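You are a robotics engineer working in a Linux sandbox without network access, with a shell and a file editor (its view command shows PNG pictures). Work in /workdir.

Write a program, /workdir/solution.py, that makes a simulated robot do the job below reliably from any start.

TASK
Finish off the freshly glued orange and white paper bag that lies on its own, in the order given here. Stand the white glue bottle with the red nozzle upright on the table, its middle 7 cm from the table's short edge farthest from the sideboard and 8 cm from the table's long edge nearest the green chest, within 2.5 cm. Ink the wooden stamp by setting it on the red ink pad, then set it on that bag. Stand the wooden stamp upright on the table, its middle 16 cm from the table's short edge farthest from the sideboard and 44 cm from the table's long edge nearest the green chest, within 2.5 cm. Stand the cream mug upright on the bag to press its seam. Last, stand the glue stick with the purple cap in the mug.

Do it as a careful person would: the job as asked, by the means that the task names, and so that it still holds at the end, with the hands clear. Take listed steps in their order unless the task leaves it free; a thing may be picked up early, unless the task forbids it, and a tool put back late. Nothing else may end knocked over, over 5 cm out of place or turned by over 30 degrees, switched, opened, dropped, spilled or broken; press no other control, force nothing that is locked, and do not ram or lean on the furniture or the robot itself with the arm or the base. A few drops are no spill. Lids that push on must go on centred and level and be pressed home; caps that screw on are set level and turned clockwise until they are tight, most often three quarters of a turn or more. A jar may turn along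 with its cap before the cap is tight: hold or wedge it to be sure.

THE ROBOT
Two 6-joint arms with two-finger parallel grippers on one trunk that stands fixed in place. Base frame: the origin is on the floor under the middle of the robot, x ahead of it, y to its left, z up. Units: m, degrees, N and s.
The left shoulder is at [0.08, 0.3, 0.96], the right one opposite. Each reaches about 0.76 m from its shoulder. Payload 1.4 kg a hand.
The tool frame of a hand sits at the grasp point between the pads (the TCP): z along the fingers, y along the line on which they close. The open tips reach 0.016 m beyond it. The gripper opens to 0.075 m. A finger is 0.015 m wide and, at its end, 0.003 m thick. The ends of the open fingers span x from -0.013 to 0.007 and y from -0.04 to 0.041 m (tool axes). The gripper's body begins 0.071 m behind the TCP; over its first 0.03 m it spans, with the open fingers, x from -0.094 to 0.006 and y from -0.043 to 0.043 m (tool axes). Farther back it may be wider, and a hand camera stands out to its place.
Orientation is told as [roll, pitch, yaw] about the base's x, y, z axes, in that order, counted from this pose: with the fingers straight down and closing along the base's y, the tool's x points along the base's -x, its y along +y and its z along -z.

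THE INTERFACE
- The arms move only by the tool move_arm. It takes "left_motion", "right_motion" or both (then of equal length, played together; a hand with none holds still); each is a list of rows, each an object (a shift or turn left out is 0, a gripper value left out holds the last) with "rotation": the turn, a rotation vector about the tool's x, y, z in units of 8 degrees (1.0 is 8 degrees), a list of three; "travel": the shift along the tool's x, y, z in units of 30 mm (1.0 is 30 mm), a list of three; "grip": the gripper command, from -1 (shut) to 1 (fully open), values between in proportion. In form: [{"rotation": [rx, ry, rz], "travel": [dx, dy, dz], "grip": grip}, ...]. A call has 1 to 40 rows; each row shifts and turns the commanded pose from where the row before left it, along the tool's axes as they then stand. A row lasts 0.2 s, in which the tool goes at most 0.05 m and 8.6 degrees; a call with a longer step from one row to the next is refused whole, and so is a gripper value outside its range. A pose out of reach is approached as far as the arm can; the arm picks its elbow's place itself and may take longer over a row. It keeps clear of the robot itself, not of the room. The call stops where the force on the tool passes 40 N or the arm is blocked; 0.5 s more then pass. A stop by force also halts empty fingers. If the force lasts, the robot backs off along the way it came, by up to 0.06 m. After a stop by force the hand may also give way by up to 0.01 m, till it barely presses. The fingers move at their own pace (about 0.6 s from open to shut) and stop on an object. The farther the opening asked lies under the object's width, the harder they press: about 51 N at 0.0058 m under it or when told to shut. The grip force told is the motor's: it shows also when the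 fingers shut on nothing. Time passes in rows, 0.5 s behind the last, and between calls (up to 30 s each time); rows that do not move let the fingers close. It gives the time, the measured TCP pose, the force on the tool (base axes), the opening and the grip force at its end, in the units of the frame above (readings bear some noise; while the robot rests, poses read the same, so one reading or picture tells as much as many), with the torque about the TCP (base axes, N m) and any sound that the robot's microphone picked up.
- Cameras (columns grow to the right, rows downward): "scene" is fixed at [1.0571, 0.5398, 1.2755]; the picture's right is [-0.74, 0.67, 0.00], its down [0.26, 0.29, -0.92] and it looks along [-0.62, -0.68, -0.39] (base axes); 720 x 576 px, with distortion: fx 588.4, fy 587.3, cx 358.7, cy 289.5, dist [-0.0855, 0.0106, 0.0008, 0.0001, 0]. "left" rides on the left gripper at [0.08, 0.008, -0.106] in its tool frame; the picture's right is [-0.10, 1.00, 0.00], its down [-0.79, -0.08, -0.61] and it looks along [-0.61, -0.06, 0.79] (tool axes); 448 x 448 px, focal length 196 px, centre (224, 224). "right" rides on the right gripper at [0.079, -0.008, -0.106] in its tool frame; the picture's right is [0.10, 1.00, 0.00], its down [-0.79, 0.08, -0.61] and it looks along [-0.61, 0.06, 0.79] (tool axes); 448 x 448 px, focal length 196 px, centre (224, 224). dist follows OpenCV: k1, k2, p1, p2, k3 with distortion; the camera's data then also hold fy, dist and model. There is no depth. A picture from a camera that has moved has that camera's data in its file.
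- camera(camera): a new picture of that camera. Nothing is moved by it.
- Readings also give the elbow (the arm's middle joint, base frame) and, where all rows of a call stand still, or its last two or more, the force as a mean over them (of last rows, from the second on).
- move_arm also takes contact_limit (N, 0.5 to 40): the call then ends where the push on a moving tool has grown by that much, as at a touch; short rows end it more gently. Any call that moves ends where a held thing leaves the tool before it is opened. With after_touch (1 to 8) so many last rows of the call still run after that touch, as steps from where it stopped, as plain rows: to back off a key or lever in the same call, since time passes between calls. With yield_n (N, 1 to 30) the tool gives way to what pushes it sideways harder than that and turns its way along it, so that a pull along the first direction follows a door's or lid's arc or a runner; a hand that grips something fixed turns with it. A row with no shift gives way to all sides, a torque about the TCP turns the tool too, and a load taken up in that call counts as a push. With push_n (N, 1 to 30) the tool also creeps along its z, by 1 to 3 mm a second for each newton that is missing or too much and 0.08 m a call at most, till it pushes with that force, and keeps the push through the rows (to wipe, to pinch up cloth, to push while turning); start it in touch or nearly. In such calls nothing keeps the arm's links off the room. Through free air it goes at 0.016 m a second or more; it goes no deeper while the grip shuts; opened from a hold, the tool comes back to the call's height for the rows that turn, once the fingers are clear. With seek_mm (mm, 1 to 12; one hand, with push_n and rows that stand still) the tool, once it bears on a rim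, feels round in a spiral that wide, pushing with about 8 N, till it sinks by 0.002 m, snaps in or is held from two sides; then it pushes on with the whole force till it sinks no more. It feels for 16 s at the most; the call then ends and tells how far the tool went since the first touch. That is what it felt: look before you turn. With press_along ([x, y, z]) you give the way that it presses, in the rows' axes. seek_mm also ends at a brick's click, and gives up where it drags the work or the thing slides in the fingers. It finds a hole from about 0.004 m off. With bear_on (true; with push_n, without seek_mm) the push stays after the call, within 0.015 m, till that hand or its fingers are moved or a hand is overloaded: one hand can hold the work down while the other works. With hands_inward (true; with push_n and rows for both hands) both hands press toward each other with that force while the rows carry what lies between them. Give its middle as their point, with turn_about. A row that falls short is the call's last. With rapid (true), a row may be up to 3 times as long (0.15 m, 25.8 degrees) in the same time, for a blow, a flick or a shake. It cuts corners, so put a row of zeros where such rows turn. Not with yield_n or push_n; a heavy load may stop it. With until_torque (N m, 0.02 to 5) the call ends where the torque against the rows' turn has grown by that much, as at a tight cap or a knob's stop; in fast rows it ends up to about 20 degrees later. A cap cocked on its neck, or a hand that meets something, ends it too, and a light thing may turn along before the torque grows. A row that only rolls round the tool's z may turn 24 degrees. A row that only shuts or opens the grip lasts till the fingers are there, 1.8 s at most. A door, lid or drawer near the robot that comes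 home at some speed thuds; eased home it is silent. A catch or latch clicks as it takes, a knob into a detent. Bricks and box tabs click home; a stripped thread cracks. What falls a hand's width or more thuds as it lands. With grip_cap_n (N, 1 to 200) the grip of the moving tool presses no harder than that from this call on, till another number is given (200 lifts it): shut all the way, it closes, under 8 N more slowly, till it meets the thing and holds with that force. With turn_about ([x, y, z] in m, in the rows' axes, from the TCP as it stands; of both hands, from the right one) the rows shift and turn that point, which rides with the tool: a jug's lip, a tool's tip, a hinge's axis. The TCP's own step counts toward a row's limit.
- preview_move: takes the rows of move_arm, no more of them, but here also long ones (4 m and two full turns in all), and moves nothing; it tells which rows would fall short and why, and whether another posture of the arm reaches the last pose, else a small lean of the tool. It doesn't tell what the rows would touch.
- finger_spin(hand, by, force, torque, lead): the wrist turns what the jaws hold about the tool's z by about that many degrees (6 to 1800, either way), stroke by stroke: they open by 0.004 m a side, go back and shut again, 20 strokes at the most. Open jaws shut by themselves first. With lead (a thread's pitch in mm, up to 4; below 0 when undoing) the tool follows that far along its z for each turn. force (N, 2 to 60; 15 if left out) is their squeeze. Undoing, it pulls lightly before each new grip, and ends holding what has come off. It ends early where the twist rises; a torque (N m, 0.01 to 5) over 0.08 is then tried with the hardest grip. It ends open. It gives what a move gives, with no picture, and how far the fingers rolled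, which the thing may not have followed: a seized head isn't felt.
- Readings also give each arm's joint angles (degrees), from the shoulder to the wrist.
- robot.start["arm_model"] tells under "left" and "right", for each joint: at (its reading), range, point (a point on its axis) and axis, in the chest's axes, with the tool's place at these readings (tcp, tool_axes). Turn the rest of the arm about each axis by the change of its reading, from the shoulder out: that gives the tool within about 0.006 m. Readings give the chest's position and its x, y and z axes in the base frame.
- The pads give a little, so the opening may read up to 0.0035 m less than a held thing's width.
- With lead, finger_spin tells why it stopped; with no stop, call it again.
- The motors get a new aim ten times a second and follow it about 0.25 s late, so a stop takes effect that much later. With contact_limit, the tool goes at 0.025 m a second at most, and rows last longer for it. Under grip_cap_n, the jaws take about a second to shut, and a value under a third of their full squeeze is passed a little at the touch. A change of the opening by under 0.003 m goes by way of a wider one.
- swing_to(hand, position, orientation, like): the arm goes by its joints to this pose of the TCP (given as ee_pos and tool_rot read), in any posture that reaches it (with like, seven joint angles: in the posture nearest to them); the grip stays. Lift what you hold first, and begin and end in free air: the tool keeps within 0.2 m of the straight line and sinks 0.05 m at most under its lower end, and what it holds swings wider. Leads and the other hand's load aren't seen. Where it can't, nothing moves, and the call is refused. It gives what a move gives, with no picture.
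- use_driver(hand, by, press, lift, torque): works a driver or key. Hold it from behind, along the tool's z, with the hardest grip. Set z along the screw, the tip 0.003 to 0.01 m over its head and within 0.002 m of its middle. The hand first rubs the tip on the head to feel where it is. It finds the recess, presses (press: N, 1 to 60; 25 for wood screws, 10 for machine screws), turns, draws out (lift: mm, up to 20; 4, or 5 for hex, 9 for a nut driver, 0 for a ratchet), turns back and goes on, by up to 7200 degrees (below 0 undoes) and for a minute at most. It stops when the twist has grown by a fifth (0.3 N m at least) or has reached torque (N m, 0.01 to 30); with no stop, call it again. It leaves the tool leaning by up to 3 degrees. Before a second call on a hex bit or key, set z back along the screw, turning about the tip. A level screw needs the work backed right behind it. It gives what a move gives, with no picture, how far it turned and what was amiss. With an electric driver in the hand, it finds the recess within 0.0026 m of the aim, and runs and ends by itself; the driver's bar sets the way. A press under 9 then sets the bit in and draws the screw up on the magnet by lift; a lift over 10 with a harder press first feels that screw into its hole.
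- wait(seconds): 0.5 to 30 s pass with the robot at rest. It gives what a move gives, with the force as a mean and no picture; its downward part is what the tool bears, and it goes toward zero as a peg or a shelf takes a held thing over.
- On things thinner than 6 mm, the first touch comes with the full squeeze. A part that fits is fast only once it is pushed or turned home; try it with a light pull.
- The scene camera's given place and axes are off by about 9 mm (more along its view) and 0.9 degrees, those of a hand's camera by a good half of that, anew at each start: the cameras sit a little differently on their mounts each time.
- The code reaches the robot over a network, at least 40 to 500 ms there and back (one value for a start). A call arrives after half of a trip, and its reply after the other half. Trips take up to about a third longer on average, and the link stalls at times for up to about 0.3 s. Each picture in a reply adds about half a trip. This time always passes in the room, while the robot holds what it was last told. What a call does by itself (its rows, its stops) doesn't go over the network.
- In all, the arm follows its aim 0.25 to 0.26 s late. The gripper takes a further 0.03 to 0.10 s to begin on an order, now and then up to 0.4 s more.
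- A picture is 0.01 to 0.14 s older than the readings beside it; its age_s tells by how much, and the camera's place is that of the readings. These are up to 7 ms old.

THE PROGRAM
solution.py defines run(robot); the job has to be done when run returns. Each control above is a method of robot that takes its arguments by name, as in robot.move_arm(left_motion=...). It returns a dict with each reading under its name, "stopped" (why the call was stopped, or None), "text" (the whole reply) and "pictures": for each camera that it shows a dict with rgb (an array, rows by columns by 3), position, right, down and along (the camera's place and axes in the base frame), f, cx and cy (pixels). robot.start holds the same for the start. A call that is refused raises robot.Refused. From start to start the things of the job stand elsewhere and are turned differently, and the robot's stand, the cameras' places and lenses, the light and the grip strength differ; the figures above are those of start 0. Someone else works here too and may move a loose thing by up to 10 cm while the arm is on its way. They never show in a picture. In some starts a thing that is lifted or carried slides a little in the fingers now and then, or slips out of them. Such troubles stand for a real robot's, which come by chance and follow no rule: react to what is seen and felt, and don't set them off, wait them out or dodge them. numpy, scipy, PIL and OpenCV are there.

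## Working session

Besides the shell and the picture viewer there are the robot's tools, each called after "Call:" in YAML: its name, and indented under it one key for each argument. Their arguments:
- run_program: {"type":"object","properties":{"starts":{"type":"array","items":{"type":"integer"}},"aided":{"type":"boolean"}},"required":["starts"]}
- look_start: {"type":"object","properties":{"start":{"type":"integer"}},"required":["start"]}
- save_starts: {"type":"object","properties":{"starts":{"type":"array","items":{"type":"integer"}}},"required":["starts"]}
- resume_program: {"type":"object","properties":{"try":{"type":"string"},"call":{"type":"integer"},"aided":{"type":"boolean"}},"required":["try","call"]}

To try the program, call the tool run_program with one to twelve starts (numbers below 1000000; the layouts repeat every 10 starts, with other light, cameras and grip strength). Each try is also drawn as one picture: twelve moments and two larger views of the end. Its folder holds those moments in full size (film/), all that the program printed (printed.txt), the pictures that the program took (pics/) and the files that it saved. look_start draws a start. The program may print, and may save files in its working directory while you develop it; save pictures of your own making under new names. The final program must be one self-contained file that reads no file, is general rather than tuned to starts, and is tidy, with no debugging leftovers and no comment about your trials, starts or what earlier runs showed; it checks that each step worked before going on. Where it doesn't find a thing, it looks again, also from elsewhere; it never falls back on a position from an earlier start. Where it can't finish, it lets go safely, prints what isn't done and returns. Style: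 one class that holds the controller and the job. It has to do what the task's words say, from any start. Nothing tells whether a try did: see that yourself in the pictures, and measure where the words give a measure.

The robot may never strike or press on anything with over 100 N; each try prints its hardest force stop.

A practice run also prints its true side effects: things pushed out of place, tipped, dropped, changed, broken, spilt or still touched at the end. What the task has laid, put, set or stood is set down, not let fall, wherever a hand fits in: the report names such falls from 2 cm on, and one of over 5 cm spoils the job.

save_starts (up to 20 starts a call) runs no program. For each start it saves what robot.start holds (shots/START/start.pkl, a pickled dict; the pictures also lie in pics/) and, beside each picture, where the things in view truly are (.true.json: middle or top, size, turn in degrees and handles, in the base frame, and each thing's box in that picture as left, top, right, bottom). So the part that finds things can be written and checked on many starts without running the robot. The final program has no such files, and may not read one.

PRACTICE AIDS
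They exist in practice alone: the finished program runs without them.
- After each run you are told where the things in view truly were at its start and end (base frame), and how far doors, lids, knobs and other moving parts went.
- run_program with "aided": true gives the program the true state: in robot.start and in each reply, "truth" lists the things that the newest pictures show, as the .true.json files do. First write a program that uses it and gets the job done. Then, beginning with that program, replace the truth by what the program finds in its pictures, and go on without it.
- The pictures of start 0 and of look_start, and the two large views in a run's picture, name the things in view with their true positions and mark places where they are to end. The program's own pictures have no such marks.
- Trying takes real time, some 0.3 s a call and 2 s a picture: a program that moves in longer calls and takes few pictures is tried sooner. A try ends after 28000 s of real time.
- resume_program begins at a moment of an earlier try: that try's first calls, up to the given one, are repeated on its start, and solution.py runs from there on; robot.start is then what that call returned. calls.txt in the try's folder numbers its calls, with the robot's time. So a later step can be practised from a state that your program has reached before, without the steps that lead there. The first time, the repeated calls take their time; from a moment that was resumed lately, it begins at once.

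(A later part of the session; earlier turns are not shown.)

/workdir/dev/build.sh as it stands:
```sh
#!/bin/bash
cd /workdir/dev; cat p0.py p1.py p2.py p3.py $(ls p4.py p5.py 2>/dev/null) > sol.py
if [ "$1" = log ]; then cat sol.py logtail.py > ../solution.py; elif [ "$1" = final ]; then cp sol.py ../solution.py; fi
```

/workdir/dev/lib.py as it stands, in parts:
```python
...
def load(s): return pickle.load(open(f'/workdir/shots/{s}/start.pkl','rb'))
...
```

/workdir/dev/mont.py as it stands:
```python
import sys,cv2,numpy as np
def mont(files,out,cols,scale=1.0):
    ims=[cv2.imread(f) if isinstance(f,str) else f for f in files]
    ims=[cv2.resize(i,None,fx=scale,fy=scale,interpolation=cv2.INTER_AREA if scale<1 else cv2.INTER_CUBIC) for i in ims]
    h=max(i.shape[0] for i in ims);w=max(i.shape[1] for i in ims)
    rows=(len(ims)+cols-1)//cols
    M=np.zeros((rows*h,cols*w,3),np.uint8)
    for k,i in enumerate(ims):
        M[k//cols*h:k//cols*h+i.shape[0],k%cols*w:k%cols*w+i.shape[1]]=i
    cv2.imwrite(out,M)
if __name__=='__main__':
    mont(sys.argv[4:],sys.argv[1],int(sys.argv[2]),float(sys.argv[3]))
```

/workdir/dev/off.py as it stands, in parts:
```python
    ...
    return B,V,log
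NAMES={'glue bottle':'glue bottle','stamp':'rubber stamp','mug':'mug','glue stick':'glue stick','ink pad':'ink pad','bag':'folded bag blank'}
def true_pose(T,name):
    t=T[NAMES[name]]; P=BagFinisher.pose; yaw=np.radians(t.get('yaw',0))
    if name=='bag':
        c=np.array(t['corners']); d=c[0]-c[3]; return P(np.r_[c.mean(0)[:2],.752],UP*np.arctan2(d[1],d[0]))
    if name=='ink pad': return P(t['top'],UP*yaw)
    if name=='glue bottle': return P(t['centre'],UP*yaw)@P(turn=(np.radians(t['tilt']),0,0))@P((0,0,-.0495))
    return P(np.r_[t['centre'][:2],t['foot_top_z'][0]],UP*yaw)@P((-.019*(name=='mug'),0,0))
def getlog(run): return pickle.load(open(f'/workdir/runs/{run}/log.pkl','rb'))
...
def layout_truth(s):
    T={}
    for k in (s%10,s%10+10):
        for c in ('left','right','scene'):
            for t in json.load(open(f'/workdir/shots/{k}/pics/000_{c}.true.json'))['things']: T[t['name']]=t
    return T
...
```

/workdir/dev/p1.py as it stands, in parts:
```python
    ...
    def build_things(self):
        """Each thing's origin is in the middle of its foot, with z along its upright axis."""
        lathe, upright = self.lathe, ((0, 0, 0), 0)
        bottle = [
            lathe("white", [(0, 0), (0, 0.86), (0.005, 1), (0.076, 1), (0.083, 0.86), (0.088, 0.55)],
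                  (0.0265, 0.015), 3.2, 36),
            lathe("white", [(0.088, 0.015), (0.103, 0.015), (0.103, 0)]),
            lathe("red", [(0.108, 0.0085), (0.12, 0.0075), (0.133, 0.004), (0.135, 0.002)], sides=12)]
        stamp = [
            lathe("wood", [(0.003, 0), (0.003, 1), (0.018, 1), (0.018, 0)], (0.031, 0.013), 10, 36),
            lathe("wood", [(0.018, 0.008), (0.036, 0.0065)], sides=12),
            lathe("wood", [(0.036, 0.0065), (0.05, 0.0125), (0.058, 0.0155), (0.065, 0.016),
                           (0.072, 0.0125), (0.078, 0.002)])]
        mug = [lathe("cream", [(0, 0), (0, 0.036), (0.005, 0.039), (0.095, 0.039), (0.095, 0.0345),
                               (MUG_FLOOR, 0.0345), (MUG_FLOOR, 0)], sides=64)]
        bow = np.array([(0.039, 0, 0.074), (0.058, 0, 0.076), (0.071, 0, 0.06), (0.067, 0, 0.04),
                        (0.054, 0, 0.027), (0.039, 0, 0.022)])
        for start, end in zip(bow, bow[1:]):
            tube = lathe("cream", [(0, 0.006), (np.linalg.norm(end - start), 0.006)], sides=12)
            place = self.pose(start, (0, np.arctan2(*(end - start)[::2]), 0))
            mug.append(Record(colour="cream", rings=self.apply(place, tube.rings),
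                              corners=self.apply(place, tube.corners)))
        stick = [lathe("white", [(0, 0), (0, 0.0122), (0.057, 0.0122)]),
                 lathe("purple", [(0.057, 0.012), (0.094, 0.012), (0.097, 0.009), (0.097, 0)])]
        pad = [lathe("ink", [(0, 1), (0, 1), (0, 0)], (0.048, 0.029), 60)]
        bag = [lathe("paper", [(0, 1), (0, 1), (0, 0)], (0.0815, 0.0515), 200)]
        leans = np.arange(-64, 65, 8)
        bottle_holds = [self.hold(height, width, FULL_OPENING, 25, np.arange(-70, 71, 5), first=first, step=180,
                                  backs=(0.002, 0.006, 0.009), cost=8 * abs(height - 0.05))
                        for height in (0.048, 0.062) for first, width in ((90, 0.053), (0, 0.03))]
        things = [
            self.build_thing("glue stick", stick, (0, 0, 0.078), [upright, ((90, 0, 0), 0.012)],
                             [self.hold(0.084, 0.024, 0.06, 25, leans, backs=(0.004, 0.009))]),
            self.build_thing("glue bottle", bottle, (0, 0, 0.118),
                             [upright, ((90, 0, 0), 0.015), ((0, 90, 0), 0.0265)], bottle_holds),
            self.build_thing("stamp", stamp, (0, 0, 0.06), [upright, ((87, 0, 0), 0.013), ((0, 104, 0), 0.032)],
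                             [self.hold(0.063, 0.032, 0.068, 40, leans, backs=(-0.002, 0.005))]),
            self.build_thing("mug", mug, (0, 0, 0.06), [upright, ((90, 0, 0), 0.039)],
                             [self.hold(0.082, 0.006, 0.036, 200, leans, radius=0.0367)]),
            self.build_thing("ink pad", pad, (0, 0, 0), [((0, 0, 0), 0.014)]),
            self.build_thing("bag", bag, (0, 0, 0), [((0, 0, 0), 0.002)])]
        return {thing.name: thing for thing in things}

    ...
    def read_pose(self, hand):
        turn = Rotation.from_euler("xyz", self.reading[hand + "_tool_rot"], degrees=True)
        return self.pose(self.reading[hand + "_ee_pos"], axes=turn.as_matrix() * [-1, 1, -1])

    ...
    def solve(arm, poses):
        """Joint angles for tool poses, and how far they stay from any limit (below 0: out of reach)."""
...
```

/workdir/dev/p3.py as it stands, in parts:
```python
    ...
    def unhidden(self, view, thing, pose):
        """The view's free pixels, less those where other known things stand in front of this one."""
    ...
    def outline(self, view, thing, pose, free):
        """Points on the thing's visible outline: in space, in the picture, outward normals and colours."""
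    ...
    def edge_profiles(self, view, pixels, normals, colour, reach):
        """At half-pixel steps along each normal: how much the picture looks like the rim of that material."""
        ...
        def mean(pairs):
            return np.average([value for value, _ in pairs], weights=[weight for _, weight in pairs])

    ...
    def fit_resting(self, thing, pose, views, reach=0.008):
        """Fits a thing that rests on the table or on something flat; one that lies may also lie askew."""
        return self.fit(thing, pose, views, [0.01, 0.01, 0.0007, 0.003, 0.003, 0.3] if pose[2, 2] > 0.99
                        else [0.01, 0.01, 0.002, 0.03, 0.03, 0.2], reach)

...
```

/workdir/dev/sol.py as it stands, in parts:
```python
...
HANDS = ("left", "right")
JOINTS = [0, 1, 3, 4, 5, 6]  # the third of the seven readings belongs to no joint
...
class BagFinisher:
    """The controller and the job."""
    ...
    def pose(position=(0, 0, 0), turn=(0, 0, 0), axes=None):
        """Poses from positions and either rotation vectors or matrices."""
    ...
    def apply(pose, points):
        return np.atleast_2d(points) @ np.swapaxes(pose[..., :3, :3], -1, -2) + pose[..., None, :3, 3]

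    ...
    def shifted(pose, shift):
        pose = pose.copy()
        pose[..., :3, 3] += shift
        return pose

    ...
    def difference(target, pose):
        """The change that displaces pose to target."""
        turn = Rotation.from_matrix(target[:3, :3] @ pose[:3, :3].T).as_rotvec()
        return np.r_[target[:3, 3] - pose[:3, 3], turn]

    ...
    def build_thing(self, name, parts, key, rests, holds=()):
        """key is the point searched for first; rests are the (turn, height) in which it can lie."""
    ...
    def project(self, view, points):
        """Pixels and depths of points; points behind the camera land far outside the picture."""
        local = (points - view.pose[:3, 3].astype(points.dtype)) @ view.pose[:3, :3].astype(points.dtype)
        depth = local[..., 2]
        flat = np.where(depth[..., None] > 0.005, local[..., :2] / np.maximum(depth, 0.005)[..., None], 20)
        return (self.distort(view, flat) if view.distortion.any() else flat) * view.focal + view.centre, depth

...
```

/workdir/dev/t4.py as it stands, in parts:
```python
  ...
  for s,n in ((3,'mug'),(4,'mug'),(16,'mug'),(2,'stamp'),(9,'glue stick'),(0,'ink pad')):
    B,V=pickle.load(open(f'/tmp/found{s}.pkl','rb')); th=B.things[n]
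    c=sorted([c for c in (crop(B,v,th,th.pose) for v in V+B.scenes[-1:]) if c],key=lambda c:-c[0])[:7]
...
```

View /workdir/dev/a.png

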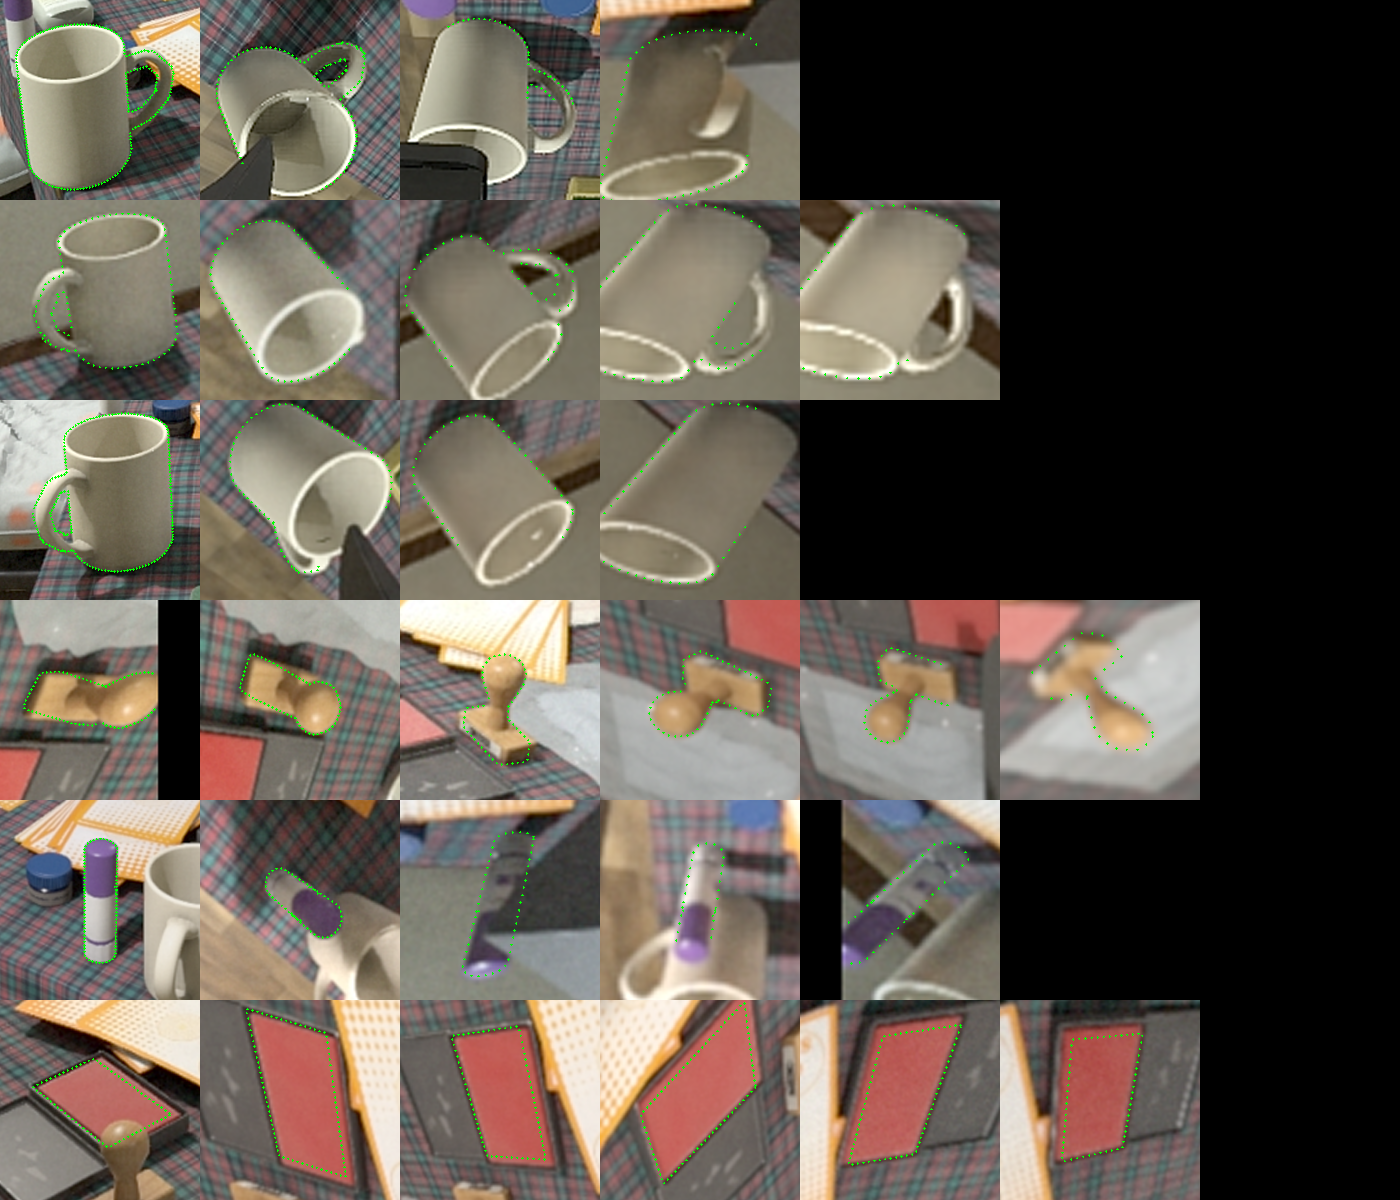

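```bash
cd /workdir/dev; export OMP_NUM_THREADS=1 OPENBLAS_NUM_THREADS=1; cat > t5.py <<'E'
from off import *
from scipy.optimize import minimize
D=[]
for s in (0,2,3,5,8,16):
    B,V=pickle.load(open(f'/tmp/found{s}.pkl','rb')); D.append((B,V+B.scenes[-1:],layout_truth(s)))
def resid(B,views,th,pose):
    tot=[]
    for v in views:
        for pts,px,n,c in B.outline(v,th,pose,B.unhidden(v,th,pose)):
            d=B.project(v,pts)[1]; st,pr,ch=B.edge_profiles(v,px,n,c,4); b=pr.argmax(1); ok=pr.max(1)>.3
            loc=B.apply(np.linalg.inv(pose),pts)
            tot.append(np.c_[loc,st[b]*d/v.focal[0],d/v.focal[0]][ok])
    return np.concatenate(tot)
L=BagFinisher.lathe
for hx,hy,z in ((.052,.033,.014),(.052,.033,.012),(.054,.035,.014)):
    o=[];Q=[];E=[]
    for B,views,T in D:
        th=B.build_thing('ink pad',[L("ink", [(0, 1), (0, 1), (0, 0)], (hx,hy), 60)],(0,0,0),[((0,0,0),z)]); B.things['ink pad']=th
        p,q=B.fit_resting(th,B.shifted(true_pose(T,'ink pad'),np.r_[(B.things['mug'].pose-true_pose(T,'mug'))[:2,3],z-.014]),views); o.append(resid(B,views,th,p)); Q.append(q*100); E.append(p[2,3]*1000)
    o=np.concatenate(o); ends=abs(o[:,0])>hx-.002; print(hx,hy,z,np.array(Q),np.array(E),'ends',o[ends,3].mean()*1000,'sides',o[~ends,3].mean()*1000)
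for hx,hy,z0,z1 in ((.031,.013,.003,.018),(.031,.016,.003,.018),(.031,.016,.003,.02),(.031,.015,.002,.02),(.031,.016,.004,.022)):
    o=[];Q=[];E=[]
    for B,views,T in D:
        th=B.things['stamp']; th.parts[0]=L("wood", [(z0, 0), (z0, 1), (z1, 1), (z1, 0)], (hx,hy), 14, 36)
        p,q=B.fit_resting(th,B.shifted(true_pose(T,'stamp'),np.r_[(th.pose-true_pose(T,'stamp'))[:2,3],0]),views); o.append(resid(B,views,th,p)); Q.append(q*100); E.append(np.degrees(B.difference(p,true_pose(T,'stamp'))[5]))
    o=np.concatenate(o); o=o[o[:,4]<.0015]; ends=abs(o[:,0])>hx-.002; blk=o[:,2]<z1+.0005; top=o[:,2]>z1-.001; bot=o[:,2]<z0+.001
    print(hx,hy,z0,z1,np.array(Q),np.array(E),[round(o[blk&a&b,3].mean()*1000,1) for a in(ends,~ends) for b in (top,bot)],'knob',[round(o[(o[:,2]>a)&(o[:,2]<=a+.012),3].mean()*1000,1) for a in(.022,.034,.046,.058,.07)])
for n in('mug','glue stick','glue bottle','bag'):
    o=np.concatenate([resid(B,views,B.things[n],B.things[n].pose) for B,views,T in D]); o=o[o[:,4]<.0015]
    if n=='mug': o=o[np.hypot(o[:,0],o[:,1])<.0395]
    print(n,[(round(a,3),round(o[(o[:,2]>a)&(o[:,2]<=a+.012),3].mean()*1000,1)) for a in np.arange(-.006,.14,.012) if ((o[:,2]>a)&(o[:,2]<=a+.012)).sum()>5])
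E
timeout 550 python t5.py 2>&1 | sed 's/np.float64//g'
```

```text
0.052 0.033 0.014 [96.9 92.  91.  90.8 84.7 92.1] [764.2 764.1 763.6 764.  764.  764.1] ends -0.30822003024591677 sides -0.1284310647547297
0.052 0.033 0.012 [96.7 91.9 91.  90.2 84.7 92.2] [763.9 763.8 763.5 763.5 763.8 764. ] ends -0.31850078659150527 sides -0.11712143945697885
0.054 0.035 0.014 [84.  81.1 81.  75.5 73.1 81.5] [763.  763.9 763.8 764.4 763.4 764. ] ends -1.888455763388262 sides -1.7061994142958756
0.031 0.013 0.003 0.018 [83.2 70.9 73.6 80.  72.9 75.3] [-0.3  4.1  4.1 -6.4  4.6  5. ] [(-1.0), (-1.5), (1.4), (1.8)] knob [(0.8), (0.8), (0.4), (-0.1), (-0.2)]
0.031 0.016 0.003 0.018 [77.1 66.9 66.1 75.7 64.7 67.7] [-0.3 -1.  -0.9 -0.3  0.5 -0.2] [(-1.6), (-1.6), (-1.0), (-1.2)] knob [(0.7), (0.2), (0.3), (-0.2), (-0.1)]
0.031 0.016 0.003 0.02 [75.  66.  64.4 74.5 63.  65.2] [-0.5 -1.  -1.3  0.2  0.6 -0.2] [(-2.8), (-1.5), (-1.6), (-1.2)] knob [(0.4), (-0.0), (0.3), (-0.1), (-0.2)]
0.031 0.015 0.002 0.02 [76.5 66.7 66.5 76.  65.7 67.5] [ 1.2  0.7 -0.5 -1.1  0.4  1.1] [(-2.6), (-2.1), (-0.5), (-0.6)] knob [(0.4), (0.0), (0.2), (-0.1), (-0.1)]
0.031 0.016 0.004 0.022 [72.4 64.7 61.6 72.7 62.  63.3] [-1.1 -1.2 -1.3  0.1  0.5 -0.3] [(-3.9), (-1.1), (-2.0), (-1.0)] knob [(-2.4), (-0.1), (0.3), (-0.1), (-0.2)]
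mug [((-0.006), (-0.1)), ((0.006), (-0.2)), ((0.018), (-0.1)), ((0.03), (0.1)), ((0.042), (0.3)), ((0.054), (0.8)), ((0.066), (0.8)), ((0.078), (0.3)), ((0.09), (-0.7))]
glue stick [((-0.006), (-0.0)), ((0.006), (0.7)), ((0.018), (0.2)), ((0.03), (0.3)), ((0.042), (0.7)), ((0.054), (-0.9)), ((0.066), (-0.3)), ((0.078), (-0.1)), ((0.09), (0.5))]
glue bottle [((-0.006), (0.3)), ((0.006), (0.2)), ((0.018), (0.2)), ((0.03), (0.3)), ((0.042), (0.3)), ((0.054), (0.3)), ((0.066), (0.3)), ((0.078), (0.8)), ((0.09), (0.2)), ((0.102), (0.7)), ((0.114), (1.3)), ((0.126), (0.3))]
bag [((-0.006), (1.5))]
```

```bash
cd /workdir/dev; python - <<'E'
s=open('p1.py').read()
s=s.replace('[(0.003, 0), (0.003, 1), (0.018, 1), (0.018, 0)], (0.031, 0.013), 10, 36)','[(0.004, 0), (0.004, 1), (0.018, 1), (0.018, 0)], (0.03, 0.0148), 12, 36)')
s=s.replace('[(0.018, 0.008), (0.036, 0.0065)]','[(0.018, 0.0085), (0.036, 0.007)]').replace('[(0.036, 0.0065), (0.05, 0.0125)','[(0.036, 0.007), (0.05, 0.0127)')
s=s.replace('(0.048, 0.029), 60','(0.0517, 0.033), 60').replace('(0.0815, 0.0515), 200','(0.0825, 0.0525), 200')
s=s.replace('''[(0.039, 0, 0.074), (0.058, 0, 0.076), (0.071, 0, 0.06), (0.067, 0, 0.04),
                        (0.054, 0, 0.027), (0.039, 0, 0.022)]''','''[(0.039, 0, 0.075), (0.059, 0, 0.075), (0.072, 0, 0.059), (0.069, 0, 0.038),
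                        (0.055, 0, 0.024), (0.039, 0, 0.021)]''').replace('[(0, 0.006), (np.linalg.norm(end - start), 0.006)]','[(0, 0.0052), (np.linalg.norm(end - start), 0.0052)]')
s=s.replace('((87, 0, 0), 0.013)','((88, 0, 0), 0.0148)')
open('p1.py','w').write(s)
E
./build.sh; cat > lag.py <<'E'
from off import *
def lags(run):
    log=getlog(run); B=BagFinisher(Record(start=log[0])); P={h:B.read_pose(h) for h in HANDS}; out=[]
    for e in log[1:]:
        if e['call']!='move_arm': continue
        B.reading.update({k:v for k,v in e.items() if k!='pictures'})
        for h in HANDS:
            rows=e['args'].get(h+'_motion')
            if not rows: continue
            a=B.arms[h]; Q=[B.solve(a,P[h])[0]]
            for r in rows:
                P[h]=P[h]@B.pose(np.array(r.get('travel',[0,0,0]))*.03,np.radians(r.get('rotation',[0,0,0]))*8); Q.append(B.solve(a,P[h])[0])
            if e['stopped']: P[h]=B.read_pose(h); continue
            out.append((h,np.array(Q),B.solve(a,B.read_pose(h))[0],np.radians(e[h+'_joint angles'])[JOINTS],B.difference(P[h],B.read_pose(h)),e[h+'_force']))
    return out
if __name__=='__main__':
  for s in (0,3,9):
    for h,Q,q,qj,d,f in lags(f'005_start{s}'): print(s,h[0],'moved',np.degrees(Q[-1]-Q[max(len(Q)-3,0)]).round().astype(int),'lag',np.degrees(Q[-1]-q),d[:3]*1000,f)
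E
python lag.py
```

```text
0 r moved [ 1 -3  4 -7  1 14] lag [ 0.2 -0.7  0.7 -0.5  0.4  0.5] [-0.5  0.8  0.1] [4.8, -5.3, 4.1]
0 l moved [  1   2 -11  11  -2  -2] lag [ 0.3  1.1 -1.1  0.5 -0.4 -0.4] [ 2.2 -2.8 -1.7] [-5.9, 0.2, -3.1]
0 l moved [  3   3  -5  -6   4 -10] lag [ 0.1  0.5  0.  -0.5  0.2 -0.5] [ 2.1 -0.2 -3.1] [-10.5, 3.1, -4.1]
0 l moved [ 6  4 -3 -4  1 -5] lag [-0.   0.3 -0.1 -0.4  0.3 -0.6] [ 1.9 -0.1 -1.6] [-9.9, 7.9, -3.2]
0 l moved [  5   8 -14  12  -2   3] lag [ 0.2  0.7 -0.7  0.3 -0.2  0.1] [-0.6 -2.2 -2.5] [-1.0, 0.6, 0.0]
0 l moved [-8  4 -4  1 -1  2] lag [-0.   0.4 -0.3 -0.  -0.4  0.5] [ 2.3  0.  -0.3] [0.3, 0.8, 1.8]
0 r moved [ 7  9 -9  4  0 -5] lag [ 0.3  0.5 -0.4  0.3  0.3 -0.2] [ 0.7  1.  -1. ] [-7.5, -2.7, -3.3]
0 r moved [-3  3 -4 -1 -4  8] lag [-0.2  0.5 -0.4 -0.2 -0.3  0.6] [ 2.3 -0.7 -1.7] [-7.9, 2.1, -2.1]
0 r moved [  3   6  -6  -2   3 -12] lag [ 0.1  0.3 -0.  -0.3  0.1 -0.4] [ 0.8  1.3 -1.5] [-1.5, -2.4, -0.2]
0 r moved [ 4 -2  2  7 -2 -3] lag [ 0.2 -0.6 -0.6  1.1 -0.6 -0.2] [-3.1  0.8  5.9] [0.5, -0.8, -1.0]
0 r moved [-10   5  -6   2  -2   3] lag [-0.5  0.4 -0.7  0.5 -0.7  0.1] [ 0.2 -0.8  1.4] [-3.6, 3.0, -3.1]
3 r moved [-11  -2  -5   3  -2  -2] lag [-0.3 -0.7 -0.4  0.5 -0.5 -0.7] [-1.1  0.4  5. ] [1.2, 0.7, -3.4]
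3 l moved [  2   2 -18  18  -2  -4] lag [-0.1 -0.1  0.8 -0.5 -0.4 -0.5] [-1.  -0.2 -2.6] [-8.3, 0.5, -2.5]
3 l moved [  3   3  -4  -6   4 -10] lag [ 0.1  0.4 -0.2 -0.2  0.2 -0.5] [ 1.8 -0.3 -1.9] [-11.7, 3.3, -4.0]
3 l moved [ 6  4 -3 -4  1 -5] lag [-0.   0.7  0.1 -0.7  0.4 -0.4] [ 2.4 -0.1 -4.8] [2.1, -2.4, 2.0]
3 l moved [  5   8 -14  11  -2   3] lag [ 0.1  1.2 -1.6  0.6 -0.4  0.3] [ 0.4 -3.9 -2.8] [-2.3, 3.9, -1.1]
3 l moved [-11   5  -6   1  -2   2] lag [-0.2  0.5 -1.2  0.9 -0.4  0.2] [0.8 0.5 3.3] [-3.0, -2.9, -4.4]
3 r moved [ 7  8 -9  4  0 -5] lag [ 0.3  0.8 -0.5  0.   0.3  0. ] [ 1.8  1.6 -2.5] [-8.1, -1.7, -2.1]
3 r moved [-3  3 -3 -1 -4  8] lag [-0.1  1.2 -1.2  0.4 -0.3  0.2] [ 2.7 -0.2 -3.1] [0.3, 0.7, 1.3]
3 r moved [ 2  4 -4 -1  2 -8] lag [ 0.1  0.4  0.4 -1.2  0.3 -0.5] [ 2.3  1.9 -4. ] [-6.3, -5.5, -1.3]
3 r moved [ 4 -2  2  7 -2 -3] lag [ 0.1 -0.7  0.5  0.3 -0.4 -0.4] [-3.3 -0.8  1.9] [4.7, 5.3, 0.6]
3 r moved [-10   5  -6   2  -2   3] lag [ 0.2  0.7 -0.7  0.4 -0.2  0.3] [ 2.4  0.2 -0.3] [-3.0, 2.4, -3.8]
9 r moved [-11   5  -3  -5  -2  -2] lag [-0.4  0.6 -0.9 -0.  -0.5 -0.3] [ 2.5 -3.2  1.7] [-2.4, 2.9, -2.4]
9 l moved [ 1 12 -8 -2 -1 -2] lag [ 0.3  0.9 -0.9  0.2 -0.1  0.1] [ 2.9 -2.2 -1.6] [-7.9, 1.1, -2.2]
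9 l moved [ 3  3 -5 -6  4 -9] lag [ 0.3  0.3  0.1 -0.6  0.3 -0.2] [ 2.1 -1.9 -2.1] [5.8, -1.8, 4.2]
9 l moved [ 6  4 -3 -4  1 -5] lag [ 0.   0.8 -1.1  0.1  0.4 -0.2] [ 3.1 -1.1 -0.5] [-3.9, 2.5, -0.1]
9 l moved [  5   8 -14  12  -2   3] lag [ 0.   0.8 -0.9  0.3 -0.3  0.1] [ 0.  -2.1 -2.4] [-6.7, 7.2, -2.7]
9 l moved [-8  4 -4  1 -1  1] lag [-0.2  0.2 -0.4  0.2 -0.3  0.2] [0.5 0.6 1. ] [-2.3, -4.3, -4.6]
9 r moved [ 7  9 -9  4  0 -5] lag [ 0.2  0.7 -0.7  0.2  0.4 -0.4] [ 2.2  0.3 -0.9] [-8.8, -2.9, -4.1]
9 r moved [-3  3 -4 -1 -4  8] lag [-0.1  0.5 -0.5 -0.2 -0.5  0.5] [ 2.7 -0.1 -1. ] [-11.5, 2.9, -3.5]
9 r moved [  3   5  -5  -1   3 -11] lag [ 0.1  0.6 -0.2 -0.6  0.5 -0.6] [ 2.6  1.  -2.4] [-10.0, -7.9, -2.2]
9 r moved [ 4 -2  2  7 -2 -3] lag [ 0.2 -0.8  0.4  0.1 -0.4 -0.5] [-2.2  0.4  3.5] [6.8, 7.0, 1.8]
9 r moved [-10   5  -6   2  -2   3] lag [-0.2  0.2 -0.4  0.3 -0.3  0.4] [ 0.6 -0.3  0.9] [-1.8, 2.3, -2.4]
```

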